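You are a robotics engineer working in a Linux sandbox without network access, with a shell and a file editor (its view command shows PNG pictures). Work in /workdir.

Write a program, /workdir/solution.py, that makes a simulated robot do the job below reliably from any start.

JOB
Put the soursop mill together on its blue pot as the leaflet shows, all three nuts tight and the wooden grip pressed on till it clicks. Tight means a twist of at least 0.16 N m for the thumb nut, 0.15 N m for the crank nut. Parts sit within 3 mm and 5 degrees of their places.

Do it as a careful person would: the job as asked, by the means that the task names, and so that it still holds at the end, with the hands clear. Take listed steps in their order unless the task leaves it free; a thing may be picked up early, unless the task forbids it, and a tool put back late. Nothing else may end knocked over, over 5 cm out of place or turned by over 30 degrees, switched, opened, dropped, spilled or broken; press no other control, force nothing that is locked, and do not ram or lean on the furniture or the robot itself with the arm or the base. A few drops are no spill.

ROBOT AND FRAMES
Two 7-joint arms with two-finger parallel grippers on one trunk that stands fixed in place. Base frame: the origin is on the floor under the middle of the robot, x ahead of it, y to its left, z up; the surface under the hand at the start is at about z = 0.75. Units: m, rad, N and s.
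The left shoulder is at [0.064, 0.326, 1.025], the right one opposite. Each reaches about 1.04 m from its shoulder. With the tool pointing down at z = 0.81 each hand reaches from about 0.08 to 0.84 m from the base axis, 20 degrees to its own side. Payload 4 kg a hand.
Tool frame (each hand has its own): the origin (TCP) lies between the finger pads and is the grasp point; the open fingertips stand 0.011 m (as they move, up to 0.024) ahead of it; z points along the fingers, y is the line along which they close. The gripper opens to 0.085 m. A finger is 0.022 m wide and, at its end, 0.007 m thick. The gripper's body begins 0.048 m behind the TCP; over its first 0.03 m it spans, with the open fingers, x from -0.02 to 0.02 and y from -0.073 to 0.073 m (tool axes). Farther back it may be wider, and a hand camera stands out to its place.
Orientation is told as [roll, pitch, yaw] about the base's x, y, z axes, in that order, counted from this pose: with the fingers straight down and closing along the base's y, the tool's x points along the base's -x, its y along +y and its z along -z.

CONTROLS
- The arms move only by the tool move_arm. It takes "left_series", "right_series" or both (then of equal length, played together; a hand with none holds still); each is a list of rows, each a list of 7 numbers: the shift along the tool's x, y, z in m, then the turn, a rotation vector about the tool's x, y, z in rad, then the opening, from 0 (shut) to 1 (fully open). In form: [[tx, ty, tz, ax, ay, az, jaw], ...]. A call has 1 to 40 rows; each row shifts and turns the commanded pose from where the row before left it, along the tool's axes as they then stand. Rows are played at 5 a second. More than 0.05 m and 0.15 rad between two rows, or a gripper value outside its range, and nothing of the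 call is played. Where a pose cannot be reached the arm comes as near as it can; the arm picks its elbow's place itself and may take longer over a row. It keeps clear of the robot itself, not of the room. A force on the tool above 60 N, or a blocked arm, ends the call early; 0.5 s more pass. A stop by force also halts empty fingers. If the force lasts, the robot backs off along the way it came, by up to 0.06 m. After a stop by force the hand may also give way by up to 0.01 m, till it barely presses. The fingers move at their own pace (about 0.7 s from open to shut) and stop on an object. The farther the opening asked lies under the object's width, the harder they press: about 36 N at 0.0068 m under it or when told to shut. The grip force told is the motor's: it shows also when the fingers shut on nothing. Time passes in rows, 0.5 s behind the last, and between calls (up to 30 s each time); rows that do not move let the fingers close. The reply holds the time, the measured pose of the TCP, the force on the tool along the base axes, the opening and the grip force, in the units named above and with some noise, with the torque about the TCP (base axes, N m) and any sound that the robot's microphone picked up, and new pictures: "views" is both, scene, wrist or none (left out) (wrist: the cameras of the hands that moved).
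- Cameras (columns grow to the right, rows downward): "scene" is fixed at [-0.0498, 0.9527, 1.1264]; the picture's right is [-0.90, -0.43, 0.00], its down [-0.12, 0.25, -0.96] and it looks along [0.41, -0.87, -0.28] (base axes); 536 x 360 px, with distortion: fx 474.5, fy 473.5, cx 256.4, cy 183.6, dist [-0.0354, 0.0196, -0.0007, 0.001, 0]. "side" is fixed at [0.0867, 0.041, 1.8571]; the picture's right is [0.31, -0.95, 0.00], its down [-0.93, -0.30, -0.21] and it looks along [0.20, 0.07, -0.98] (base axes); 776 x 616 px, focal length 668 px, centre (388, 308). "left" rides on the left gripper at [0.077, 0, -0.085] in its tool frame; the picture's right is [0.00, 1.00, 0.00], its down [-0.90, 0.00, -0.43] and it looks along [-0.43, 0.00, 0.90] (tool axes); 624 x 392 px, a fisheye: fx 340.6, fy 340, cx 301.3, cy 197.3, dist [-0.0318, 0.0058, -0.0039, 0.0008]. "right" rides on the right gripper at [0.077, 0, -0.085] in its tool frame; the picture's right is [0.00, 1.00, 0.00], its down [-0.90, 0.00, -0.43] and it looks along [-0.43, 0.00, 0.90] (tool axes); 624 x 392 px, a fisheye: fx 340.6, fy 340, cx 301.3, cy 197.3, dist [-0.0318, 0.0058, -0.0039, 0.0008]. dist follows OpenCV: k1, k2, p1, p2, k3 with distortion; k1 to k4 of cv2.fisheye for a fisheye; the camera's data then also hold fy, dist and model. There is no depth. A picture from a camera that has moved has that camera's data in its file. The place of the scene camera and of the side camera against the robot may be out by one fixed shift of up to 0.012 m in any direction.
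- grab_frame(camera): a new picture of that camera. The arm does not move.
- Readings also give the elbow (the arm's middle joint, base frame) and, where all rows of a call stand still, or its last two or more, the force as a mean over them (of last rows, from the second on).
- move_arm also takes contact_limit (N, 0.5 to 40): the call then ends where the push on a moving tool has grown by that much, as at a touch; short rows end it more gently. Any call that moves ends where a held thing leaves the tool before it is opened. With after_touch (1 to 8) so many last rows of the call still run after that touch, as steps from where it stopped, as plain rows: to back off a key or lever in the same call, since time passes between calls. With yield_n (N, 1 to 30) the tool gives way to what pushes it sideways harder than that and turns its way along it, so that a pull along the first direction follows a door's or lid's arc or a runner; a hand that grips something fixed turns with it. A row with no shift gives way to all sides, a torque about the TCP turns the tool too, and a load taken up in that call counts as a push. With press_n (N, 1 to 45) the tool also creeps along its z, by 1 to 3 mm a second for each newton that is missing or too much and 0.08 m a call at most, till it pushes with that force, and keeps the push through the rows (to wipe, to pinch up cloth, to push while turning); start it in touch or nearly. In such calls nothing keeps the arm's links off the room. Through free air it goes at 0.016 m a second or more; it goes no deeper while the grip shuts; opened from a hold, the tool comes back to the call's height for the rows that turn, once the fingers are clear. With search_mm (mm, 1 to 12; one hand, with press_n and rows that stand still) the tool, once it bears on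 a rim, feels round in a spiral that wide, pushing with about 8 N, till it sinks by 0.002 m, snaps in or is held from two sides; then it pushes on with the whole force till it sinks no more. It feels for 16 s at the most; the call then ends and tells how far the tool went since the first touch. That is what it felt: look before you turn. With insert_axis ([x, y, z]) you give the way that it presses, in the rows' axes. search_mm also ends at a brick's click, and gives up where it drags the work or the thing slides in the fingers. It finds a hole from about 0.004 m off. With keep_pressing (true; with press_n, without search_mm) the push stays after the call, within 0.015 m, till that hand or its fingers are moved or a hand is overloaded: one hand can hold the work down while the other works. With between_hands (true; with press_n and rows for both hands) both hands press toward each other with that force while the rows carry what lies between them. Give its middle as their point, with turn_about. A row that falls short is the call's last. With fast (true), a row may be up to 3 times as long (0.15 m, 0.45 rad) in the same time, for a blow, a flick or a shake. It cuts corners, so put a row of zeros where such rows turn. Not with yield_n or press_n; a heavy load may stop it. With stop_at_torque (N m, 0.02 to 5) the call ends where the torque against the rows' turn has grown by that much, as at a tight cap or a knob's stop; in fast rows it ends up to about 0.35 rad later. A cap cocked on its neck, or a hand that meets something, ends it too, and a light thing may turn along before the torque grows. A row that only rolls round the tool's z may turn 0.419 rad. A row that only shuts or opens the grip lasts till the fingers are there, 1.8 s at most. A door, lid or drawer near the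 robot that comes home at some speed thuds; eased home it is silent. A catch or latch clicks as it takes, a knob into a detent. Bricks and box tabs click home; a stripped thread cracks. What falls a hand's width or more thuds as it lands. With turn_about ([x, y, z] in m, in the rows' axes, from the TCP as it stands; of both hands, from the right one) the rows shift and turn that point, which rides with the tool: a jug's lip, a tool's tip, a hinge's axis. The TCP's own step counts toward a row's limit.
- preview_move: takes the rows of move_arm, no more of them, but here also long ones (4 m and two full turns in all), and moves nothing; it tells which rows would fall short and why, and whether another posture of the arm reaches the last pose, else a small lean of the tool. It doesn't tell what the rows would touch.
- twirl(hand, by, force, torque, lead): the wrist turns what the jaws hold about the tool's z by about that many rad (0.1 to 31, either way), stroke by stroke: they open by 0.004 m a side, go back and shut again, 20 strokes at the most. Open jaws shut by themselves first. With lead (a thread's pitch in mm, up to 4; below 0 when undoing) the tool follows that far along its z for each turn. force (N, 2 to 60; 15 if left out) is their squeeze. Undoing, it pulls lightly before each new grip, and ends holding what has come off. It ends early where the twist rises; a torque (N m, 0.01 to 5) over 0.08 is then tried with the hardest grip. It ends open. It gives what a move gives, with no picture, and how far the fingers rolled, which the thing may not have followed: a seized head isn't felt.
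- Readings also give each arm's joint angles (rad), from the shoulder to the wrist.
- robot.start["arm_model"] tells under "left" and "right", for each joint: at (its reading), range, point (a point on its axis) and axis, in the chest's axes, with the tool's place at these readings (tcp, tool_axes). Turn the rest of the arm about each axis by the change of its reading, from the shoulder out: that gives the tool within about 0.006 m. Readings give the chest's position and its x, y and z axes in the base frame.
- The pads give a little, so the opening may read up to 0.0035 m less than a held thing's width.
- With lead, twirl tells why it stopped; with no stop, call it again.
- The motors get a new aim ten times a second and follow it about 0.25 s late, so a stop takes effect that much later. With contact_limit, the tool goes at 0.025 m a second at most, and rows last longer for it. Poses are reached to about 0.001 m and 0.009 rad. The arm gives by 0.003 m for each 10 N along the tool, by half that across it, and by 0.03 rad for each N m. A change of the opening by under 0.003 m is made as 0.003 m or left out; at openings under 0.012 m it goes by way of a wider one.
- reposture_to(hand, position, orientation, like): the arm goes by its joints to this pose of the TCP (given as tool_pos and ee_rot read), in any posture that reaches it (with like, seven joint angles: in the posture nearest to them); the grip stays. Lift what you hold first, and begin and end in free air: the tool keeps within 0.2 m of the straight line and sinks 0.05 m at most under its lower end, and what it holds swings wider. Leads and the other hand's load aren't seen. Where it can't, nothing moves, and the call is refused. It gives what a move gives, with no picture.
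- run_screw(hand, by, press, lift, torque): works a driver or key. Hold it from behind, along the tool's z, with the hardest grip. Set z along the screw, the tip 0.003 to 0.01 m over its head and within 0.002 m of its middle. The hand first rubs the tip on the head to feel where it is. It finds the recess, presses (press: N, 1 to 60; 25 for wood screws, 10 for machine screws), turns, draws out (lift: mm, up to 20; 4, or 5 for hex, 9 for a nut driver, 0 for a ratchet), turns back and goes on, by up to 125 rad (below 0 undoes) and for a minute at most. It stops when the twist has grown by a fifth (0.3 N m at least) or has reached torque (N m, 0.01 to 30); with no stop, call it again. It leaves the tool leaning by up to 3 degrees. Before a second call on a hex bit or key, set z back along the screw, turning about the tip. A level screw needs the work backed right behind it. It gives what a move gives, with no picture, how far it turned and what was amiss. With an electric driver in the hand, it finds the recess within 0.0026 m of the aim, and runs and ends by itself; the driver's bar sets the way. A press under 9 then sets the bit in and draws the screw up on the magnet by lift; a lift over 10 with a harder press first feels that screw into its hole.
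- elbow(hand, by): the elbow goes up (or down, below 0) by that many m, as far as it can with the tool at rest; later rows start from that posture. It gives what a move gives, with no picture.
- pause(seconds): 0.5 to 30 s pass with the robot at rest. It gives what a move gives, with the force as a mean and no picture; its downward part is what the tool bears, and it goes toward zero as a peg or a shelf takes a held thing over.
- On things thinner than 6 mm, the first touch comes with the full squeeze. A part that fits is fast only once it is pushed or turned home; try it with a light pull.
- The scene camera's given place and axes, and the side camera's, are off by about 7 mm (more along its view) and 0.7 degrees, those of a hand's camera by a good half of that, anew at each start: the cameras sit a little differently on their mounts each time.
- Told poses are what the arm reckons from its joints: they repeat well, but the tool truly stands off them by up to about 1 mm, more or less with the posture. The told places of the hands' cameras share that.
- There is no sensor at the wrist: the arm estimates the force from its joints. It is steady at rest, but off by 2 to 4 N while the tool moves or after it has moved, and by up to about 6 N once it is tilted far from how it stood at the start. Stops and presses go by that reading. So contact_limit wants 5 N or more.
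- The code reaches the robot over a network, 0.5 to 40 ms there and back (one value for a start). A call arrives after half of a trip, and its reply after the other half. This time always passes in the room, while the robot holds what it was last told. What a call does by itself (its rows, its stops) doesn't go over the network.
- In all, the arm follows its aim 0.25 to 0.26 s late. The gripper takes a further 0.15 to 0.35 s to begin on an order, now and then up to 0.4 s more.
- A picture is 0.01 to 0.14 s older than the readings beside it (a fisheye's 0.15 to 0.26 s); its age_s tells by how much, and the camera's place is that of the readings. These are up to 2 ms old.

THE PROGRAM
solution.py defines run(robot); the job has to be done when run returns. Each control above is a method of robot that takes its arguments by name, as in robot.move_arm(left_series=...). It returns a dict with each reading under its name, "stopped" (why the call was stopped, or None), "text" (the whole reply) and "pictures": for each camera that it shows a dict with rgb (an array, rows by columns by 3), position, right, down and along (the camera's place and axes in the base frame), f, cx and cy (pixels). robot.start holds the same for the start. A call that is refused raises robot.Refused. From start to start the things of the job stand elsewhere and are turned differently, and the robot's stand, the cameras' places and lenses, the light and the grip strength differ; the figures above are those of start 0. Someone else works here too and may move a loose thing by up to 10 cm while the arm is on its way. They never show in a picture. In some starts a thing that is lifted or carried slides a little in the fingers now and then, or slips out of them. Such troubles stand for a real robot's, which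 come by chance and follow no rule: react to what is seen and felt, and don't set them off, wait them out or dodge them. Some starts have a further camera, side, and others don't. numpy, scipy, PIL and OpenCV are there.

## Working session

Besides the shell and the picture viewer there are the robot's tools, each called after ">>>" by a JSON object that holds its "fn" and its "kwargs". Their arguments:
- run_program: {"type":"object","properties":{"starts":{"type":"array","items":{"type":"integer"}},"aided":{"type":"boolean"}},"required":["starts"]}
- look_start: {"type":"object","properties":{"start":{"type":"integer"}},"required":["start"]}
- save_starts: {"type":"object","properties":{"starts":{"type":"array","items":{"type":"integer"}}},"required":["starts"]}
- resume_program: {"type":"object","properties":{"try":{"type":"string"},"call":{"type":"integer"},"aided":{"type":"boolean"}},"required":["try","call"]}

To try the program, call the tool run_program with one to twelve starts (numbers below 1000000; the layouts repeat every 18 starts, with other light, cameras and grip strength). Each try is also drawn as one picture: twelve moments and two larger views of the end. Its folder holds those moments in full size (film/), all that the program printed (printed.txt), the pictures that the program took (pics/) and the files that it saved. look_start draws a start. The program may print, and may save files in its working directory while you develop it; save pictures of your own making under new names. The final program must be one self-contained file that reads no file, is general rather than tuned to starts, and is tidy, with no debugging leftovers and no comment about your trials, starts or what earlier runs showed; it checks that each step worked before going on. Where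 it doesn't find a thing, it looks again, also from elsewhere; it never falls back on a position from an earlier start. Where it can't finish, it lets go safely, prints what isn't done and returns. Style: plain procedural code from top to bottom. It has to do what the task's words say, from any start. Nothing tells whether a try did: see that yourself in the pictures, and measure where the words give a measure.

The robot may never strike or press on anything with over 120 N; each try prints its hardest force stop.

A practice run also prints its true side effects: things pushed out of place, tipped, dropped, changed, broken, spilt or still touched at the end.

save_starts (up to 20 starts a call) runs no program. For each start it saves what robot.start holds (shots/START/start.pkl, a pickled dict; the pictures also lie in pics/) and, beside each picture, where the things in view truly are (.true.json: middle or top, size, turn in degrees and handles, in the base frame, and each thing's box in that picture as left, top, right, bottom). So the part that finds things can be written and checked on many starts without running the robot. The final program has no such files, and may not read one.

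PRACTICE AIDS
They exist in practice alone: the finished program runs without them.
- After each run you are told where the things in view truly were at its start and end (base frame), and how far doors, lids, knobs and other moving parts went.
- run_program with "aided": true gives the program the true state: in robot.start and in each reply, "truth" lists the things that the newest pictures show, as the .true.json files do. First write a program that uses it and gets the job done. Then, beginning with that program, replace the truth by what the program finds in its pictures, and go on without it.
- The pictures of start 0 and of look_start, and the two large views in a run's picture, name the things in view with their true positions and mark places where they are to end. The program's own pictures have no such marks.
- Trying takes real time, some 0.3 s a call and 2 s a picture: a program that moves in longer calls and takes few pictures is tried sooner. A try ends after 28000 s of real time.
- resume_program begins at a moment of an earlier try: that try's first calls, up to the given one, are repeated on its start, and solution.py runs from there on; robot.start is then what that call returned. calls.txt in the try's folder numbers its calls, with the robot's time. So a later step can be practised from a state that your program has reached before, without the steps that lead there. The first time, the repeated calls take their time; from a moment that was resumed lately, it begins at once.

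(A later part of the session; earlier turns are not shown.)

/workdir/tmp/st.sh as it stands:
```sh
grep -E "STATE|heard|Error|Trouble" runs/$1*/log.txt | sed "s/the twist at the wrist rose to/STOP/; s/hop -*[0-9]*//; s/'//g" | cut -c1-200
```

```bash
cd /workdir; for s in 92 97 100; do echo == $s; grep -h "twirl\|PRINT\|onseat first" runs/041_start$s/log.txt | sed "s/{'hand': //; s/the twist at the wrist rose to the torque asked for/TORQ/g; s/'lead': 1.0, //" | cut -c1-210 | head -22; done
```

```text
== 92
[437 734s] onseat first thumb nut score 0.15 off [1.5 0.9 0.4] tilt 1.4 yaw 75.0 seat [611.2 121.4 871.4] tilt 0.0@18 yaw 75.0 
[465 776s] twirl 'left', 'by': 15, 'torque': 0.1} |  | fingers rolled: 14.992 / strokes: 6
[468 840s] twirl 'left', 'by': 15, 'torque': 0.1} |  | fingers rolled: 13.614 / strokes: 5
[471 903s] twirl 'left', 'by': 15, 'torque': 0.1} | TORQ | fingers rolled: 8.762 / strokes: 5 / stopped: TORQ
[474 959s] twirl 'left', 'by': 1.0, 'force': 60, 'torque': 0.28} |  | fingers rolled: 0.995 / strokes: 2
[477 978s] twirl 'left', 'by': 15, 'torque': 0.1} | TORQ | fingers rolled: 0.017 / strokes: 2 / stopped: TORQ
[480 1001s] twirl 'left', 'by': 1.0, 'force': 60, 'torque': 0.24} |  | fingers rolled: 0.995 / strokes: 2
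[483 1019s] twirl 'left', 'by': 15, 'torque': 0.1} | TORQ | fingers rolled: 0.017 / strokes: 2 / stopped: TORQ
[486 1032s] twirl 'left', 'by': 1.0, 'force': 60, 'torque': 0.2} | TORQ | fingers rolled: 0.035 / strokes: 2 / stopped: TORQ
[489 1047s] twirl 'left', 'by': 1.0, 'force': 60, 'torque': 0.2} | TORQ | fingers rolled: 0.017 / strokes: 2 / stopped: TORQ
[523 1111s] onseat first thumb nut score 0.09 off [-1.2 -1.6  3.2] tilt 0.8 yaw 104.9 seat [507.5 186.  871.7] tilt 0.0@-25 yaw 104.8 
[637 1292s] twirl 'left', 'by': 15, 'torque': 0.1} | the grip shut on nothing | heard: thud / fingers rolled: 4.014 / strokes: 2 / stopped: the grip shut on nothing
[637 1316s] PRINT Trouble: the fingers lost the first thumb nut.
[652 1340s] onseat first thumb nut score 0.12 off [ 0.1 -0.3 11.4] tilt 0.4 yaw 108.6 seat [501.3 184.6 871.8] tilt 0.0@-106 yaw 108.6 
[791 1557s] twirl 'left', 'by': 15, 'torque': 0.1} | the grip shut on nothing | heard: thud / fingers rolled: 4.014 / strokes: 2 / stopped: the grip shut on nothing
[791 1581s] PRINT Trouble: the fingers lost the first thumb nut.
[824 1632s] onseat first thumb nut score 0.11 off [-1.3 -1.4  8.8] tilt 0.6 yaw 105.4 seat [506.2 182.8 871.9] tilt 0.0@-97 yaw 105.4 
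[926 1771s] PRINT Trouble: the first thumb nut was not found.
[982 1871s] PRINT Trouble: the seat of the first thumb nut was not made out.
[1029 1942s] onseat first thumb nut score 0.12 off [-0.1  1.3 -3.8] tilt 0.8 yaw 170.0 seat [440.6 117.8 871.9] tilt 0.0@-37 yaw 170.0 
[1029 1942s] PRINT Trouble: the first thumb nut was not found.
[1040 1957s] onseat first thumb nut score 0.12 off [-0.3  1.1 -3.8] tilt 0.8 yaw 169.9 seat [440.5 117.6 871.9] tilt 0.0@20 yaw 169.9 
== 97
[436 754s] onseat first thumb nut score 0.21 off [ 0.2 -0.1 -6.9] tilt 1.2 yaw 70.7 seat [632.4  49.2 871.6] tilt 0.0@-163 yaw 70.7 
[464 796s] twirl 'left', 'by': 15, 'torque': 0.1} |  | fingers rolled: 14.992 / strokes: 6
[467 860s] twirl 'left', 'by': 15, 'torque': 0.1} |  | fingers rolled: 13.614 / strokes: 5
[470 923s] twirl 'left', 'by': 15, 'torque': 0.1} | TORQ | fingers rolled: 8.762 / strokes: 5 / stopped: TORQ
[473 978s] twirl 'left', 'by': 1.0, 'force': 60, 'torque': 0.28} | TORQ | fingers rolled: 0.524 / strokes: 2 / stopped: TORQ
[476 994s] twirl 'left', 'by': 1.0, 'force': 60, 'torque': 0.28} |  | fingers rolled: 0.995 / strokes: 1
[479 1003s] twirl 'left', 'by': 15, 'torque': 0.1} | TORQ | fingers rolled: 0.192 / strokes: 2 / stopped: TORQ
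[482 1027s] twirl 'left', 'by': 1.0, 'force': 60, 'torque': 0.24} |  | fingers rolled: 0.995 / strokes: 1
[485 1037s] twirl 'left', 'by': 15, 'torque': 0.1} | TORQ | fingers rolled: 0.035 / strokes: 2 / stopped: TORQ
[488 1052s] twirl 'left', 'by': 1.0, 'force': 60, 'torque': 0.2} | the grip shut on nothing | fingers rolled: 0.349 / strokes: 1 / stopped: the grip shut on nothing
[488 1081s] PRINT Trouble: the fingers lost the first thumb nut.
[503 1101s] onseat first thumb nut score 0.62 off [-0.2 -0.1  0.6] tilt 1.4 yaw 62.4 seat [636.2  35.8 871.4] tilt 0.0@-24 yaw 62.4 
[508 1111s] twirl 'left', 'by': 15, 'torque': 0.1} | TORQ | fingers rolled: 0.0 / strokes: 2 / stopped: TORQ
[511 1125s] twirl 'left', 'by': 1.0, 'force': 60, 'torque': 0.28} |  | fingers rolled: 0.995 / strokes: 1
[514 1134s] twirl 'left', 'by': 15, 'torque': 0.1} | TORQ | fingers rolled: 0.017 / strokes: 2 / stopped: TORQ
[517 1148s] twirl 'left', 'by': 1.0, 'force': 60, 'torque': 0.24} |  | fingers rolled: 0.995 / strokes: 2
[520 1166s] twirl 'left', 'by': 15, 'torque': 0.1} | the grip shut on nothing | fingers rolled: 0.0 / strokes: 0 / stopped: the grip shut on nothing
[520 1173s] PRINT Trouble: the fingers lost the first thumb nut.
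[553 1221s] onseat first thumb nut score 0.62 off [-0.6  0.1  0.6] tilt 1.1 yaw 53.8 seat [640.2  19.2 872.1] tilt 0.0@-161 yaw 53.8 
[558 1231s] twirl 'left', 'by': 15, 'torque': 0.1} | TORQ | fingers rolled: 0.035 / strokes: 2 / stopped: TORQ
[561 1244s] twirl 'left', 'by': 1.0, 'force': 60, 'torque': 0.28} |  | fingers rolled: 0.995 / strokes: 2
[564 1262s] twirl 'left', 'by': 15, 'torque': 0.1} | TORQ | fingers rolled: 0.192 / strokes: 2 / stopped: TORQ
== 100
[476 800s] onseat first thumb nut score 0.13 off [ 0.6  1.2 -0.7] tilt 1.0 yaw 69.8 seat [474.4 150.  871.7] tilt 0.0@-140 yaw 69.8 
[504 843s] twirl 'left', 'by': 15, 'torque': 0.1} |  | fingers rolled: 14.992 / strokes: 6
[507 906s] twirl 'left', 'by': 15, 'torque': 0.1} |  | fingers rolled: 14.137 / strokes: 6
[510 970s] twirl 'left', 'by': 15, 'torque': 0.1} | TORQ | fingers rolled: 8.308 / strokes: 5 / stopped: TORQ
[513 1024s] twirl 'left', 'by': 1.0, 'force': 60, 'torque': 0.28} |  | fingers rolled: 0.995 / strokes: 2
[516 1042s] twirl 'left', 'by': 15, 'torque': 0.1} | TORQ | fingers rolled: 0.035 / strokes: 2 / stopped: TORQ
[519 1055s] twirl 'left', 'by': 1.0, 'force': 60, 'torque': 0.24} | TORQ | fingers rolled: 0.035 / strokes: 2 / stopped: TORQ
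[522 1070s] twirl 'left', 'by': 1.0, 'force': 60, 'torque': 0.24} |  | fingers rolled: 0.995 / strokes: 2
[525 1086s] twirl 'left', 'by': 15, 'torque': 0.1} | TORQ | fingers rolled: 0.035 / strokes: 2 / stopped: TORQ
[528 1100s] twirl 'left', 'by': 1.0, 'force': 60, 'torque': 0.2} | TORQ | fingers rolled: 0.035 / strokes: 2 / stopped: TORQ
[531 1115s] twirl 'left', 'by': 1.0, 'force': 60, 'torque': 0.2} | the grip shut on nothing | fingers rolled: 0.017 / strokes: 1 / stopped: the grip shut on nothing
[531 1131s] PRINT Trouble: the fingers lost the first thumb nut.
[564 1192s] onseat first thumb nut score 0.62 off [-0.9  0.1 -0.5] tilt 1.7 yaw 49.5 seat [503.2 133.3 871.7] tilt 0.0@170 yaw 49.3 
[569 1202s] twirl 'left', 'by': 15, 'torque': 0.1} | TORQ | fingers rolled: 0.017 / strokes: 2 / stopped: TORQ
[572 1216s] twirl 'left', 'by': 1.0, 'force': 60, 'torque': 0.28} |  | fingers rolled: 0.995 / strokes: 2
[575 1233s] twirl 'left', 'by': 15, 'torque': 0.1} | TORQ | fingers rolled: 0.035 / strokes: 2 / stopped: TORQ
[578 1247s] twirl 'left', 'by': 1.0, 'force': 60, 'torque': 0.24} |  | fingers rolled: 0.995 / strokes: 1
[581 1257s] twirl 'left', 'by': 15, 'torque': 0.1} | the grip shut on nothing | fingers rolled: 0.017 / strokes: 1 / stopped: the grip shut on nothing
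[581 1273s] PRINT Trouble: the fingers lost the first thumb nut.
[614 1320s] onseat first thumb nut score 0.63 off [-0.6 -0.2 -0.3] tilt 1.8 yaw 39.0 seat [504.9 115.3 871.8] tilt 0.0@45 yaw 39.0 
[619 1330s] twirl 'left', 'by': 15, 'torque': 0.1} | TORQ | fingers rolled: 0.035 / strokes: 2 / stopped: TORQ
[622 1344s] twirl 'left', 'by': 1.0, 'force': 60, 'torque': 0.28} | TORQ | fingers rolled: 0.175 / strokes: 2 / stopped: TORQ
```

```bash
cd /workdir && grep -n "twirl\|PRINT\|FENCE\|HELD\|STRADDLE\|DETOUR\|REFUSED\|CHECK" runs/041_start99/log.txt | sed "s/{'hand': //; s/the twist at the wrist rose to the torque asked for/TORQ/g; s/'lead': 1.0, //" | sed -n '/second_thumb/,$p' | cut -c1-170 | head -70; awk '$1>=935 && $1<=965' runs/041_start99/trace.txt | cut -c1-190
```

```text
164:[618 1256s] CHECKPOINT 618_second_thumb_nut real 1981 cpu 130 rss 264
176:[658 1323s] PRINT Trouble: the second thumb nut slipped out of the fingers.
177:[660 1325s] CHECKPOINT 660_second_thumb_nut real 2048 cpu 134 rss 264
200:[770 1491s] twirl 'left', 'by': 15, 'torque': 0.1} |  | fingers rolled: 14.992 / strokes: 6
201:[773 1555s] twirl 'left', 'by': 15, 'torque': 0.1} |  | fingers rolled: 14.992 / strokes: 6
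202:[776 1620s] twirl 'left', 'by': 15, 'torque': 0.1} | TORQ | fingers rolled: 7.4 / strokes: 5 / stopped: TORQ
203:[779 1674s] twirl 'left', 'by': 1.0, 'force': 60, 'torque': 0.28} | TORQ | fingers rolled: 0.017 / strokes: 2 / stopped: TORQ
204:[782 1689s] twirl 'left', 'by': 1.0, 'force': 60, 'torque': 0.28} | TORQ | fingers rolled: 0.035 / strokes: 2 / stopped: TORQ
205:[788 1709s] CHECKPOINT 788_second_thumb_nut real 2705 cpu 144 rss 264
210:[798 1725s] CHECKPOINT 798_crank real 2723 cpu 145 rss 264
223:[842 1813s] CHECKPOINT 842_crank real 2832 cpu 154 rss 264
229:[852 1827s] CHECKPOINT 852_crank_nut real 2850 cpu 158 rss 264
243:[892 1892s] FENCE
245:[911 1921s] HELD [343.  142.7 815.8] [342.3 142.6 808.4] [ 1.2 -1.6 13.8]
246:[911 1921s] STRADDLE
247:[917 1932s] twirl 'left', 'by': 15, 'torque': 0.1} |  | fingers rolled: 14.992 / strokes: 6
248:[920 2001s] twirl 'left', 'by': 15, 'torque': 0.1} |  | fingers rolled: 14.486 / strokes: 6
249:[923 2069s] twirl 'left', 'by': 15, 'torque': 0.1} | TORQ | fingers rolled: 8.308 / strokes: 5 / stopped: TORQ
250:[926 2128s] twirl 'left', 'by': 1.0, 'force': 60, 'torque': 0.28} | TORQ | fingers rolled: 0.035 / strokes: 2 / stopped: TORQ
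251:[929 2143s] twirl 'left', 'by': 1.0, 'force': 60, 'torque': 0.28} | TORQ | fingers rolled: 0.035 / strokes: 2 / stopped: TORQ
253:[937 2165s] PRINT Trouble: the left hand fell short of [0.35 0.07 1.12].
254:[942 2172s] CHECKPOINT 942_crank_nut real 3776 cpu 168 rss 264
256:[944 2174s] PRINT Trouble: the left hand fell short of [0.35 0.07 1.21].
257:[946 2176s] CHECKPOINT 946_crank_nut real 3779 cpu 168 rss 264
259:[948 2177s] PRINT Trouble: the left hand fell short of [0.35 0.06 1.17].
260:[950 2180s] CHECKPOINT 950_crank_nut real 3782 cpu 168 rss 264
262:[952 2181s] PRINT Trouble: the left hand fell short of [0.35 0.06 1.17].
263:[954 2183s] CHECKPOINT 954_crank_nut real 3785 cpu 168 rss 264
265:[956 2185s] PRINT Trouble: the left hand fell short of [0.35 0.06 1.17].
266:[958 2187s] CHECKPOINT 958_crank_nut real 3787 cpu 168 rss 264
268:[960 2189s] PRINT Trouble: the left hand fell short of [0.35 0.06 1.17].
269:[962 2191s] CHECKPOINT 962_crank_nut real 3790 cpu 169 rss 264
271:[964 2193s] PRINT Trouble: the left hand fell short of [0.35 0.06 1.17].
272:[966 2195s] CHECKPOINT 966_crank_nut real 3793 cpu 169 rss 264
274:[968 2197s] PRINT Trouble: the left hand fell short of [0.35 0.06 1.17].
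276:[972 2201s] PRINT Trouble: the left hand fell short of [0.35 0.06 1.17].
277:[974 2203s] REFUSED reposture_to it found no way there; nothing moved
278:[974 2203s] REFUSED reposture_to it found no way there; nothing moved
279:[974 2203s] REFUSED reposture_to it found no way there; nothing moved
280:[974 2203s] REFUSED reposture_to it found no way there; nothing moved
281:[974 2203s] REFUSED reposture_to it found no way there; nothing moved
282:[974 2203s] REFUSED reposture_to it found no way there; nothing moved
283:[974 2203s] REFUSED reposture_to it found no way there; nothing moved
284:[974 2203s] REFUSED reposture_to it found no way there; nothing moved
285:[974 2203s] REFUSED reposture_to it found no way there; nothing moved
286:[974 2203s] REFUSED reposture_to it found no way there; nothing moved
287:[974 2203s] REFUSED reposture_to it found no way there; nothing moved
288:[974 2203s] REFUSED reposture_to it found no way there; nothing moved
290:[975 2211s] PRINT Trouble: the right arm met something: stopped (right hand): the arm was blocked; the commanded pose is now the measured one.
291:[975 2211s] PRINT Not done: crank nut, grip.
292:[975 2211s] CHECKPOINT end real 3816 cpu 170 rss 264
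935 2162.9 pause right 0 [342.7 143.7 815.3] [  28.93    0.29 -170.97] F[ 0.9  1.1 15.7] T[-0.52  0.12 -0.05] w85.5  
936 2164.2 move_arm left 5 [ 352.3   64.8 1066.6] [ 0.11  0.11 16.79] F[ 2.5 -1.3 -0.4] T[ 0.36  0.29 -0.18] w54.9  
937 2165.2 pause right 0 [342.7 143.7 815.3] [  28.93    0.29 -170.97] F[ 0.7  1.1 15.7] T[-0.51  0.13 -0.07] w85.5  
938 2166.2 pause right 0 [342.7 143.7 815.3] [  28.93    0.29 -170.97] F[ 0.8  1.  15.9] T[-0.5   0.12 -0.07] w85.5  
939 2167.4 move_arm right 3 [342.6 143.7 815.3] [  28.93    0.29 -170.97] F[ 0.9  0.9 15.8] T[-0.49  0.14 -0.07] w85.5  
940 2169.5 move_arm right 8 [337.9 170.9 860.8] [  28.07    0.29 -171.03] F[ 3.6 -2.5  0. ] T[ 0.26  0.42 -0.22] w85.2  
941 2170.6 pause right 0 [337.9 170.9 860.8] [  28.19    0.29 -171.03] F[ 3.4 -2.4 -0.2] T[ 0.23  0.41 -0.21] w85.2  
942 2171.6 pause right 0 [337.9 170.9 860.9] [  28.07    0.29 -171.03] F[ 3.4 -2.5 -0.1] T[ 0.25  0.41 -0.22] w85.2  
943 2172.4 move_arm left 5 [ 352.3   64.5 1067.3] [ 0.11  0.11 16.79] F[ 1.2 -1.5 -0.5] T[ 0.34  0.09 -0.16] w54.9  
944 2173.5 pause right 0 [337.9 170.9 860.8] [  28.19    0.29 -171.03] F[ 3.5 -2.5 -0.2] T[ 0.23  0.41 -0.23] w85.2  
945 2174.5 pause right 0 [337.9 170.9 860.9] [  28.19    0.29 -171.03] F[ 3.5 -2.4 -0.2] T[ 0.23  0.41 -0.21] w85.2  
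946 2175.6 pause right 0 [337.9 170.9 860.8] [  28.19    0.29 -171.03] F[ 3.3 -2.4 -0.3] T[ 0.23  0.39 -0.22] w85.2  
947 2176.4 move_arm left 4 [ 352.3   64.5 1067.3] [ 0.11  0.11 16.79] F[ 1.3 -1.4 -0.5] T[ 0.33  0.13 -0.14] w54.9  
948 2177.4 pause right 0 [337.9 170.9 860.8] [  28.07    0.29 -171.03] F[ 3.4 -2.6 -0.1] T[ 0.25  0.39 -0.21] w85.2  
949 2178.4 pause right 0 [337.9 170.9 860.9] [  28.07    0.29 -171.03] F[ 3.5 -2.6 -0.3] T[ 0.27  0.41 -0.21] w85.2  
950 2179.5 pause right 0 [337.9 170.9 860.9] [  28.19    0.29 -171.03] F[ 3.5 -2.5 -0.3] T[ 0.23  0.42 -0.2 ] w85.2  
951 2180.3 move_arm left 4 [ 352.3   64.5 1067.3] [ 0.11  0.11 16.79] F[ 1.4 -1.3 -0.7] T[ 0.33  0.14 -0.14] w54.9  
952 2181.3 pause right 0 [337.9 170.9 860.8] [  28.07    0.29 -171.03] F[ 3.5 -2.5 -0.1] T[ 0.23  0.39 -0.22] w85.2  
953 2182.4 pause right 0 [337.9 170.9 860.8] [  28.07    0.29 -171.03] F[ 3.5 -2.3 -0.1] T[ 0.21  0.43 -0.21] w85.2  
954 2183.4 pause right 0 [337.9 170.9 860.9] [  28.07    0.29 -171.03] F[ 3.6 -2.6  0. ] T[ 0.26  0.44 -0.2 ] w85.2  
955 2184.2 move_arm left 4 [ 352.3   64.5 1067.3] [ 0.11  0.11 16.79] F[ 1.3 -1.4 -0.3] T[ 0.34  0.12 -0.15] w54.9  
956 2185.3 pause right 0 [337.9 170.9 860.8] [  28.07    0.29 -171.03] F[ 3.6 -2.5 -0.2] T[ 0.25  0.44 -0.19] w85.2  
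957 2186.3 pause right 0 [337.9 170.9 860.8] [  28.19    0.29 -171.03] F[ 3.5 -2.5 -0.2] T[ 0.23  0.41 -0.21] w85.2  
958 2187.4 pause right 0 [337.9 170.9 860.8] [  28.07    0.29 -171.03] F[ 3.6 -2.4 -0.2] T[ 0.23  0.42 -0.21] w85.2  
959 2188.2 move_arm left 4 [ 352.3   64.5 1067.3] [ 0.11  0.11 16.79] F[ 1.3 -1.3 -0.3] T[ 0.33  0.11 -0.17] w54.9  
960 2189.2 pause right 0 [337.9 170.9 860.8] [  28.19    0.29 -171.03] F[ 3.6 -2.5 -0.2] T[ 0.24  0.45 -0.25] w85.2  
961 2190.2 pause right 0 [337.9 170.9 860.9] [  28.19    0.29 -171.03] F[ 3.5 -2.4 -0.1] T[ 0.24  0.42 -0.22] w85.2  
962 2191.3 pause right 0 [337.9 170.9 860.9] [  28.19    0.29 -171.03] F[ 3.5 -2.6 -0.1] T[ 0.26  0.43 -0.19] w85.2  
963 2192.1 move_arm left 4 [ 352.3   64.5 1067.3] [ 0.11  0.11 16.79] F[ 1.4 -1.2 -0.4] T[ 0.29  0.12 -0.15] w54.9  
964 2193.1 pause right 0 [337.9 170.9 860.8] [  28.07    0.29 -171.03] F[ 3.6 -2.6 -0.2] T[ 0.24  0.44 -0.22] w85.2  
965 2194.2 pause right 0 [337.9 170.9 860.8] [  28.07    0.29 -171.03] F[ 3.6 -2.5 -0.2] T[ 0.26  0.42 -0.22] w85.2  
```

View /workdir/runs/041_start99/film.png

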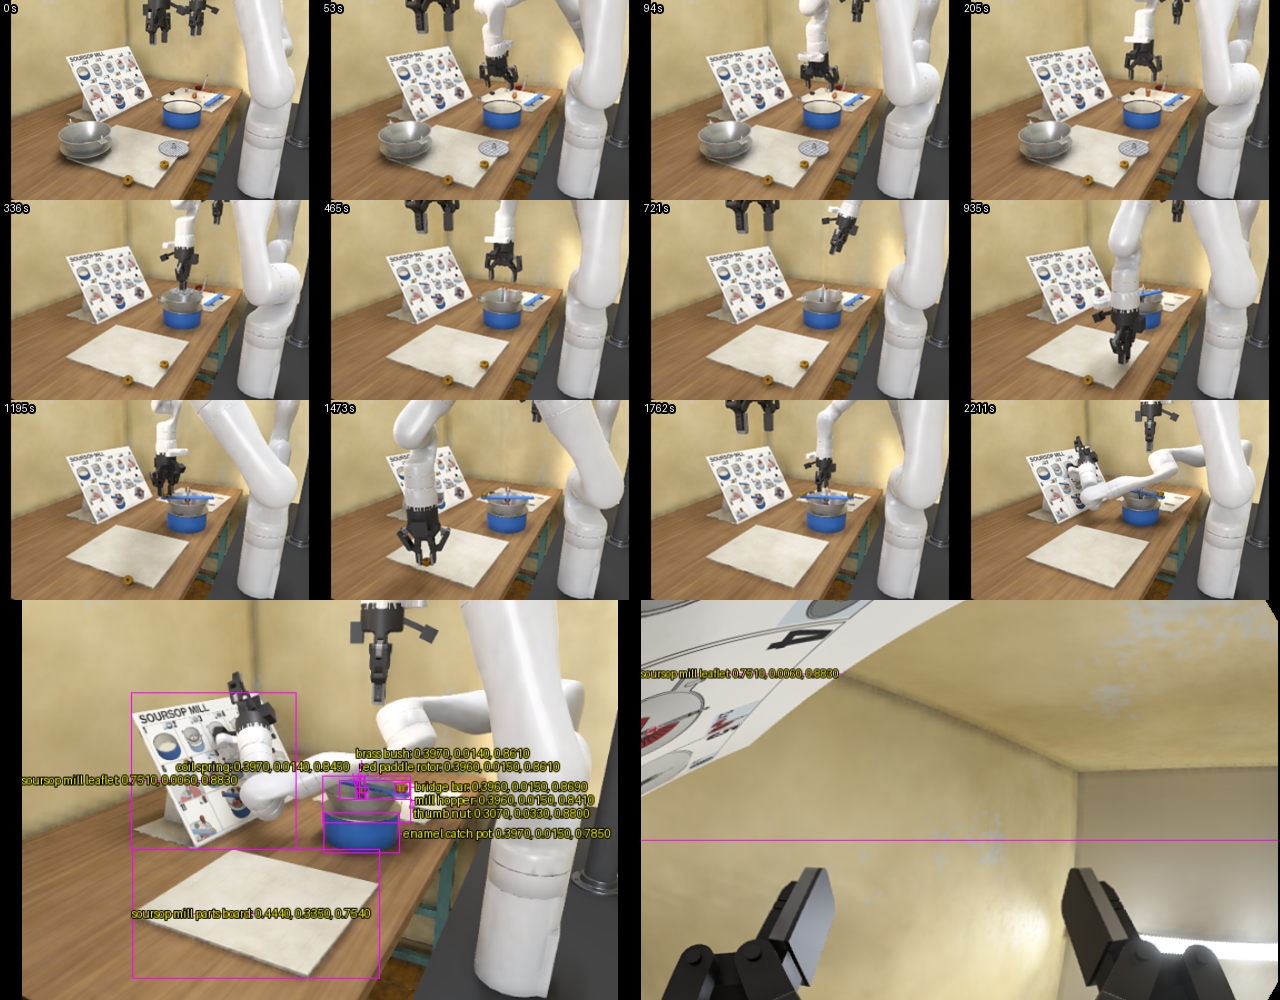

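```bash
cd /workdir && wc -l src/* && cat src/j_steps.py
```

```text
   96 src/a_head.py
  100 src/b_shape.py
   70 src/c_parts.py
   69 src/d_vision.py
   62 src/e_fit.py
  373 src/f_arm.py
   96 src/g_look.py
  336 src/h_find.py
  255 src/i_grasp.py
  428 src/j_steps.py
 1885 total
# ---------------------------------------------------------------- the steps of the leaflet

SNUG, TIGHT_ENOUGH, TIGHT = 0.1, 0.2, 0.28  # twists in N m
FASTENED = ("first thumb nut", "second thumb nut", "crank nut", "grip")
THREAD = 0.0055  # how far over its seat a nut comes to rest on the start of its thread


def handy_direction():
    """The way for the bar, the rotor and the crank to point in which the hands reach them best."""
    return azimuth(S.places["pot"][:3, 3] - shoulder("left")) + np.radians(110)


def seat_of(name):
    """The pose at which the part is to sit, going by what is known of the mill."""
    _, parent, offset = SEATS[name]
    yaw = handy_direction() if name in ("hopper", "rotor") else azimuth(S.places[parent][:3, 0])
    return pose(apply(S.places[parent], np.array(offset) * MM), UP * (yaw - 0.09 * (name == "hopper")))


def hand_for(name):
    """The hand on whose side the part is laid out, unless its seat is too far for that one."""
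    hand, seat = SEATS[name][0], seat_of(name)[:3, 3]
    own, others = (np.hypot(*(seat - shoulder(h))[:2]) for h in (hand, other(hand)))
    return other(hand) if "thumb nut" in name and own > max(others, 0.66) else hand


def ways_to_sit(name, seat):
    """(cost, pose)s: the seat, turned in each way that comes to the same. The crank is to point the handy way."""
    count = 2 if name in ("hopper", "rotor", "bar", "crank") else 24
    ways = [spun(seat, angle) for angle in np.arange(count) * 2 * np.pi / count]
    return [(0.0, T) for T in ways if name != "crank" or T[:3, 0] @ heading(handy_direction()) > 0]


def rise_for(name, seat):
    """How high over its seat the part is clear of the mill."""
    points = obstacles(name)
    beneath = np.linalg.norm(points[:, :2] - seat[:2, 3], axis=1) < max(PARTS[name].radius + 0.02, 0.085 * (seat[2, 3] < 0.86))
    return points[beneath, 2].max() - seat[2, 3] + 0.019


def screens(*left_out):
    return [(PARTS[name], S.places[name]) for name in S.mounted if name not in left_out]


def move_mill(change):
    for name in ["pot"] + S.mounted:
        S.places[name] = change @ S.places[name]


def follow_mill(views):
    """Measure where the mill stands now; returns whether the views show it near its known place."""
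    base, sight = ("hopper", "hopper") if S.mounted else ("pot", "rim")
    T = fit(sight, S.places[base], views, [0.005, 0.005, 0.0002, 0.001, 0.001, 0.01], (12, 10, 8, 6, 5, 4, 3, 2, 1.5, 1),
            screens(base))
    if match(sight, T, views, screens(base)) < 0.22:
        return False
    move_mill(T @ inv(S.places[base]))
    if S.mounted:
        base, sight = ("bar", "bar") if "bar" in S.mounted else ("hopper", "ears")
        T = fit(sight, best_spin(sight, S.places[base], views, screens(base)), views, [0.0002] * 5 + [0.03], screens=screens(base))
        change = turned(np.eye(4), UP * turn_of(T @ inv(S.places[base]))[2], S.places["hopper"][:3, 3])
        move_mill(change)
    return True


def clear_pot(hand):
    """Take off a hopper that lies askew on the pot and hides it."""
    S.mounted.clear()
    locate(hand, "hopper")
    rearrange(hand, "hopper")


def find_mill(hand):
    """Look for the mill from high above, after it has been moved."""
    base = "hopper" if S.mounted else "pot"
    old = S.places[base]
    views = look_at(hand, old[:3, 3], [(yaw, 0.3) for yaw in (2.2, np.pi, 4.1)], 0.36)
    if not views:
        raise Trouble("the mill cannot be seen")
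    starts = [T for x in (-0.08, 0, 0.08) for y in (-0.08, 0, 0.08)
              for T in best_shifted(PARTS[base], [shifted(spun(old, a), [x, y, 0]) for a in np.radians(range(-40, 41, 8))],
                                    views, 0.006, 0.042, [0], 1)]
    T = max((fit(base, T, views, [0.01, 0.01, 1e-4, 1e-4, 1e-4, 0.1], (6, 4, 3, 2, 1.5, 1)) for T in starts),
            key=lambda T: match(base, T, views))
    if match(base, T, views) < 0.2:
        if not S.mounted and ("hopper" not in S.places or over_pot(middle_of("hopper"))):
            clear_pot(hand)
        raise Trouble("the mill was not found")
    move_mill(T @ inv(old))


def view_seat(hand, name):
    """Views from three sides of where the part is to sit."""
    for again in range(3):
        point = seat_of(name)[:3, 3]
        views = circle(hand, np.r_[point[:2], max(point[2], 0.845)], 0.2 if point[2] < 0.87 else 0.16)
        if len(views) > 1 and follow_mill(views) and np.linalg.norm(seat_of(name)[:3, 3] - point) < 0.015:
            return views
        find_mill(hand)
    raise Trouble(f"the seat of the {name} was not made out")


def measure_seat(name, views):
    """Fit the very thing that the part is to go onto; returns the seat."""
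    if name == "rotor":
        S.places["sieve"] = fit("sieve", S.places["sieve"], views, [0.002, 0.002, 0.0003, 0.002, 0.002, 0.001],
                                screens=screens("sieve"))
    if name == "crank":
        S.places["rotor"] = fit("rotor", best_spin("rotor", S.places["rotor"], views, screens("rotor"), 88), views,
                                [0.001, 0.001, 0.0003, 0.01, 0.01, 0.05], screens=screens("rotor"))
    if name in ("spring", "bush", "bar", "crank"):
        S.places["rotor"] = fit("shaft", S.places["rotor"], views, [0.001, 0.001, 0.0003, 0.02, 0.02, 0.01],
                                (6, 4, 3, 2, 1.5, 1, 1), screens("rotor"), about=UP * 0.015)
    if name == "bar":
        S.places["hopper"] = fit("ears", S.places["hopper"], views, [0.001, 0.001, 0.0003, 0.001, 0.001, 0.02], screens=screens())
    if name in ("crank nut", "grip"):
        crank = fit("crank", best_spin("crank", S.places["crank"], views, screens("crank"), 180), views,
                    [0.001, 0.001, 0.001, 0.02, 0.05, 0.05], (6, 4, 3, 2, 1.5, 1, 1), screens("crank"), about=(0, 0, 0))
        if match("crank", crank, views, screens("crank")) < 0.22:
            raise Trouble("the crank was not made out")
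        S.places["crank"] = crank
        S.places["rotor"] = spun(S.places["rotor"], wrap(azimuth(crank[:3, 0]) - azimuth(S.places["rotor"][:3, 0]), np.pi))
    if "thumb nut" in name:
        return fit("stud", seat_of(name), views, [0.0015, 0.0015, 0.0002, 0.001, 0.001, 0.001], (8, 6, 4, 3, 2, 1.5, 1, 1))
    return seat_of(name)


def seen_on_seat(name, seat, views):
    """(match, pose) of the part on its seat or, if it has to be driven home, a little over that."""
    slack, hiding = [0.002, 0.002, 0.002, 0.04, 0.08 if name == "crank" else 0.04, 0.03], screens(name)
    starts = [shifted(seat, UP * up) for up in ((0, 0.005, 0.01) if name in FASTENED else (0,))]
    if name in ("hopper", "rotor", "crank", "crank nut"):
        starts = [best_spin(name, T, views, hiding, {"crank": 180, "crank nut": 30}.get(name, 90)) for T in starts]
    found = [fit(name, T, views, slack, (8, 6, 4, 3, 2, 1.5, 1, 1), hiding, about=(0, 0, 0)) for T in starts]
    return max(((match(name, T, views, hiding), T) for T in found), key=lambda x: x[0])


def thread_on(hand, start, goal, allowed_short, lever=None):
    """Lower the held part from start to the goal. Where it catches, lift it a little and try beside that spot."""
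    glide(hand, carrying(hand, start), 0.02)
    short = lower(hand, goal, 0.002 if gap(start, goal) > 0.04 else 0.0012)
    for count in range(1, 16):
        if short < allowed_short:
            return
        aside = heading(2.4 * count) * (0.5 + 0.12 * count) * MM
        twist = UP * (count % 3 - 1) * (count > 3) * 0.0008 / lever if lever else UP * 0
        share = min((short + 0.004) / (start[2, 3] - goal[2, 3]), 1.0)
        over, under = (turned(shifted(T, aside), twist, T[:3, 3])
                       for T in (shifted(goal, share * (start[:3, 3] - goal[:3, 3])), goal))
        move(hand, shifted(S.aim[hand], UP * 0.004))
        glide(hand, carrying(hand, over))
        short = lower(hand, under)
    if short >= allowed_short:
        raise Trouble(f"the {S.held[hand].name} does not go down onto its seat")


def bring(hand, name, seat):
    """Fetch the part and lower it as far as it goes by its own weight."""
    S.mounted = [part for part in S.mounted if part != name]
    rise, ways = rise_for(name, seat), ways_to_sit(name, seat)
    fetch(hand, name, ways, rise + 0.002)
    load = S.held[hand]
    goal = best_goal(hand, name, load.pose, load.width, ways, rise)
    if goal is None:
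        raise Trouble(f"the {name} cannot be brought over its seat")
    go(hand, carrying(hand, shifted(goal, UP * rise)))
    view = look(hand)
    if not inspect(hand, view):
        raise Trouble(f"the {name} has slid in the fingers")
    base, sight = ("hopper", "hopper") if S.mounted else ("pot", "rim")
    if match(sight, S.places[base], [without(view, [(name, view.tool @ load.pose)])], screens(base), 2.5) < 0.2:
        raise Trouble("the mill has been moved")
    start = shifted(goal, UP * {"hopper": 0.03, "sieve": 0.02, "rotor": 0.017, "grip": 0.022}.get(name, 0.014))
    if name in ("spring", "bush", "bar", "crank"):
        start = pose(apply(S.places["rotor"], UP * 0.105), goal[:3, :3])
    if name == "bar":
        midway = pose(apply(S.places["rotor"], UP * 0.077), goal[:3, :3])
        thread_on(hand, start, midway, 0.001)
        start = shifted(goal, UP * 0.0195)
    allowed_short = {"spring": 0.008, "bush": 0.008, "grip": 0.0175}.get(name, 0.003 + THREAD * ("nut" in name))
    thread_on(hand, start, goal, allowed_short, {"bar": STUD, "crank": 0.01}.get(name))
    S.places[name] = tool(hand) @ load.pose if name in FASTENED else goal
    S.mounted.append(name)


def straddle(hand, tips, width, yaws=np.pi + np.radians([0, 45, -45, 90, -90])):
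    """Set the open fingers upright round a thing of this width, with their tips down to a point."""
    prepare(hand, width + 0.014)
    for yaw in yaws:
        goal = down_at(tips + UP * reach_of_tips(width), yaw)
        high = posture(hand, shifted(goal, UP * 0.04))
        if high and follow(hand, high[1], goal) is not None:
            go(hand, shifted(goal, UP * 0.04))
            if move(hand, goal, 0.004, contact_limit=8) and gap(tool(hand), goal) > 0.002:
                raise Trouble(f"the {hand} fingers met something on the mill")
            return
    raise Trouble(f"the {hand} hand cannot reach over the mill")


def askew():
    """The turn that lays the crank along the bar."""
    return wrap(azimuth(S.places["bar"][:3, 0]) - azimuth(S.places["crank"][:3, 0]), np.pi)


def turn_crank(width, height):
    """Lead the crank round by its pin or its grip, which has this width at this height, till it lies along the bar.

    Once the crank is fast, this also sets the rotor upright in its play.
    """
    crank, angle = S.places["crank"], askew()
    park("right")
    straddle("left", apply(crank, [PIN, 0, height]), width, azimuth(crank[:3, 0]) + np.array([np.pi, 0]))
    set_opening("left", 0)
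    start, goal = S.aim["left"], turned(crank, UP * angle, crank[:3, 3])
    poses = [turned(start, UP * a, crank[:3, 3]) for a in np.linspace(0, angle, 4 + int(abs(angle) / 0.06))[1:]]
    if "crank nut" in S.fast:
        goal = pose([*S.places["hopper"][:2, 3], crank[2, 3]], UP * azimuth(goal[:3, 0]))
        poses += between(poses[-1], goal @ inv(crank) @ start, 5)
    play("left", poses)
    for name in {"rotor", "crank", "crank nut", "grip"} & set(S.mounted):
        S.places[name] = goal @ inv(crank) @ S.places[name]
    let_go("left")


def on_paddles(rotor):
    """Poses of the open hand, leaning outwards, at which one fingertip stands on a paddle of the rotor."""
    for radius, angle, lean, side in product((0.034, 0.038), np.radians([40, 50, 60, 70, 220, 230, 240, 250]),
                                             np.radians([25, 28, 31]), (1, -1)):
        height = 0.0036 + 0.0218 * (angle % np.pi + 0.011 / radius) / np.radians(108.7)
        tip = spun(spun(rotor, angle) @ pose([radius, 0, height], (0, lean, 0)), side * np.pi / 2) @ DOWN
        yield tip @ pose([0, -side * (OPEN / 2 + 0.0035), -reach_of_tips(OPEN)])


def hold_rotor(hand):
    """Press a fingertip on a paddle, so that the rotor cannot turn, and leave the other hand room at the crank nut."""
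    rotor = levelled(S.places["rotor"])
    turning = down_at(apply(rotor, UP * (0.0967 + reach_of_tips(GRASPS["crank nut"][0].width))))
    swept = np.vstack([apply(spun(turning, a), hand_points(0.044, 4).reshape(-1, 3)) for a in np.radians(range(0, 360, 10))])
    points, options = np.r_[obstacles("rotor"), apply(rotor, PARTS["shaft"].cloud)], []
    for T in on_paddles(rotor):
        room = min(distance_to_hand(T, OPEN, swept), *(clearance(backed(T, by), OPEN, points) for by in (0, 0.02, 0.04)))
        before = room > 0.002 and posture(hand, backed(T, 0.08))
        if before and follow(hand, before[1], T) is not None:
            options.append((0.003 * before[0] - room, T))
    if not options:
        raise Trouble("the rotor cannot be held")
    T = min(options, key=lambda option: option[0])[1]
    prepare(hand, OPEN)
    go(hand, backed(T, 0.08))
    glide(hand, backed(T, 0.03), 0.015)
    if move(hand, shifted(backed(T, 0.004), UP * 0.003), 0.004, contact_limit=8) and gap(tool(hand), T) > 0.011:
        raise Trouble("the fingers met something in the hopper")
    rest()
    free = reading(hand, "wrist_force")[2]
    move(hand, shifted(T, -UP * 0.007), 0.001, contact_limit=6)
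    for _ in range(9):
        rest()
        if reading(hand, "wrist_force")[2] - free > 11:
            return
        move(hand, shifted(S.aim[hand], -UP * 0.002), 0.001)
        if tool(hand)[2, 3] < T[2, 3] - 0.012:
            break
    raise Trouble("the finger found no hold on the rotor")


def release_rotor(hand):
    """Take the finger off the paddle and out of the hopper."""
    move(hand, shifted(tool(hand), UP * 0.004), 0.002)
    move(hand, backed(S.aim[hand], 0.08), 0.015)
    rest()


def screw_down(hand, name, seat):
    """Run the nut between the fingers down its thread, and tighten it till it has twice stood the full twist.

    Where the fingers slip round the nut at that twist, a little less is asked of them.
    """
    height = tool(hand)[2, 3]
    lowest, twist, stops = height - (S.places[name][2, 3] - seat[2, 3]) - 0.0005, TIGHT, 0
    for _ in range(14):
        stroke = dict(by=1.0, force=60, torque=twist) if stops else dict(by=15, torque=SNUG)
        reply = note(S.robot.twirl(hand=hand, lead=1.0, **stroke))
        lose_aim(hand)
        S.opening[hand], stopped = width_of(hand), reply["stopped"] or ""
        if "nothing" in stopped:
            S.mounted.remove(name)
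            del S.places[name]
            raise Trouble(f"the fingers lost the {name}")
        height = max(height - reply["fingers rolled"] / (2 * np.pi) * MM, lowest)
        glide(hand, down_at([*tool(hand)[:2, 3], height], azimuth(-tool(hand)[:3, 0])))
        if stops and not stopped:
            twist = max(twist - 0.04, TIGHT_ENOUGH)
        stops = stops + 1 if "torque asked for" in stopped else int(bool(stopped))
        if stops == 3:
            return S.fast.append(name)
    raise Trouble(f"the {name} does not come tight")


def tighten(hand, name, seat):
    """Tighten a nut that is held on its thread, or stands on it. For the crank nut one hand has to hold the rotor."""
    load, holder = S.held[hand], hand if name == "crank nut" else None
    if load and (holder or np.linalg.norm(load.pose[:2, 3]) > 0.0015 or tilt(load.pose) < np.pi - 0.04):
        let_go(hand)
    if holder:
        hold_rotor(holder)
        hand = other(holder)
    if not S.held[hand]:
        straddle(hand, apply(S.places[name], UP * 0.005), GRASPS[name][0].width)
    S.held[hand] = None
    screw_down(hand, name, seat)
    let_go(hand)
    if holder:
        park(hand)
        release_rotor(holder)


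def press_grip(hand, seat):
    """Press the grip onto its pin, harder and harder until it clicks: in the fingers if it is held, else with their tips."""
    if S.held[hand]:
        goal, limits = carrying(hand, shifted(seat, -UP * 0.012)), (15, 25)
    else:
        park(hand)
        hand, limits = other(hand), (20, 30, 40)
        straddle(hand, apply(S.places["grip"], UP * 0.048), 0)
        set_opening(hand, 0)
        goal = shifted(S.aim[hand], -UP * (S.places["grip"][2, 3] - seat[2, 3] + 0.04))
    S.held[hand] = None
    for limit in limits:
        if not S.clicked:
            move(hand, goal, 0.002, contact_limit=limit)
    if S.clicked or limit == 40:
        S.fast.append("grip")
    let_go(hand)


def advance(name):
    """Look at the part's seat and do what is still lacking there; returns whether nothing was."""
    hand = hand_for(name)
    views = view_seat(hand, name)
    seat = measure_seat(name, views)
    score, T = seen_on_seat(name, seat, views)
    S.before = score if S.before is None else S.before
    aside, above = np.linalg.norm(T[:2, 3] - seat[:2, 3]), T[2, 3] - seat[2, 3]
    there = score > max(0.25, S.before + 0.1) and aside < 0.003 and tilt(T) < np.radians(12 if name == "crank" else 7)
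    if there:
        S.mounted += [name] * (name not in S.mounted)
        level = name in ("hopper", "sieve", "bar")
        S.places[name] = pose([*T[:2, 3], seat[2, 3]], UP * azimuth(T[:3, 0])) if level else T
        if -0.004 < above < 0.0025 and (name in S.fast or name not in FASTENED):
            return True
    S.clicked = False
    if name == "hopper" and S.mounted:
        clear_pot(hand)
        return False
    if name == "crank nut" and abs(askew()) > np.radians(10):
        turn_crank(0.008, 0.018)
        return False
    if not (there and name in FASTENED):
        bring(hand, name, seat)
    if "nut" in name:
        tighten(hand, name, seat)
    elif name == "grip":
        press_grip(hand, seat)
    else:
        let_go(hand)
    return False


def line_up(again):
    """Lay the crank along the bar, as in the leaflet; returns whether it was seen to lie so after that."""
    S.places["grip"] = measure_seat("grip", view_seat("left", "grip"))
    aside = np.linalg.norm((S.places["crank"] - S.places["hopper"])[:2, 3])
    if again and abs(askew()) < np.radians(3) and aside < 0.0015 + 0.0005 * again:
        return True
    turn_crank(GRASPS["grip"][0].width, 0.025)
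    return False


def withdraw():
    """Bring both hands into free air, and set down what they still hold."""
    for hand in HANDS[::-1]:
        rest()
        lose_aim(hand)
        load = S.held[hand]
        if load:
            move(hand, shifted(S.aim[hand], UP * np.clip(0.94 - (tool(hand) @ load.pose)[2, 3], 0, 0.12)), 0.01)
            set_down(hand, free_places(load.name, [hand], levelled(tool(hand) @ load.pose)))
        elif not way_is_clear(hand, [tool(hand)]):
            set_opening(hand, width_of(hand) + 0.01)
            move(hand, backed(S.aim[hand], 0.06), 0.01)
            rest()
            lose_aim(hand)


def lay_down(hand):
    """Lower what the hand still holds onto whatever is beneath it, and let go."""
    move(hand, shifted(S.aim[hand], UP * (TABLE - tool(hand)[2, 3])), 0.004, contact_limit=6)
    let_go(hand)


def attempt(step, *arguments):
    """Do a step, after leaving behind what went wrong in the last; None if it goes wrong itself."""
    try:
        if S.troubled:
            withdraw()
        S.troubled = False
        return step(*arguments)
    except Trouble as trouble:
        print(f"Trouble: {trouble}.")
        S.troubled = True


def run(robot):
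    begin(robot)
    lacking = list(SEATS)
    if any(attempt(look_round) for _ in range(2)):
        for name in ("grip", "spring"):
            any(attempt(stand_up, name) for _ in range(4))
        while lacking and any(attempt(advance, lacking[0]) for _ in range(8)):
            lacking, S.before = lacking[1:], None
    if not lacking and not any(attempt(line_up, again) for again in range(5)):
        lacking.append("crank along the bar")
    for hand in HANDS:
        attempt(park, hand)
        if S.held[hand]:
            S.troubled = False
            attempt(lay_down, hand)
    print(f"Not done: {', '.join(lacking)}." if lacking else "The mill is together.")
```

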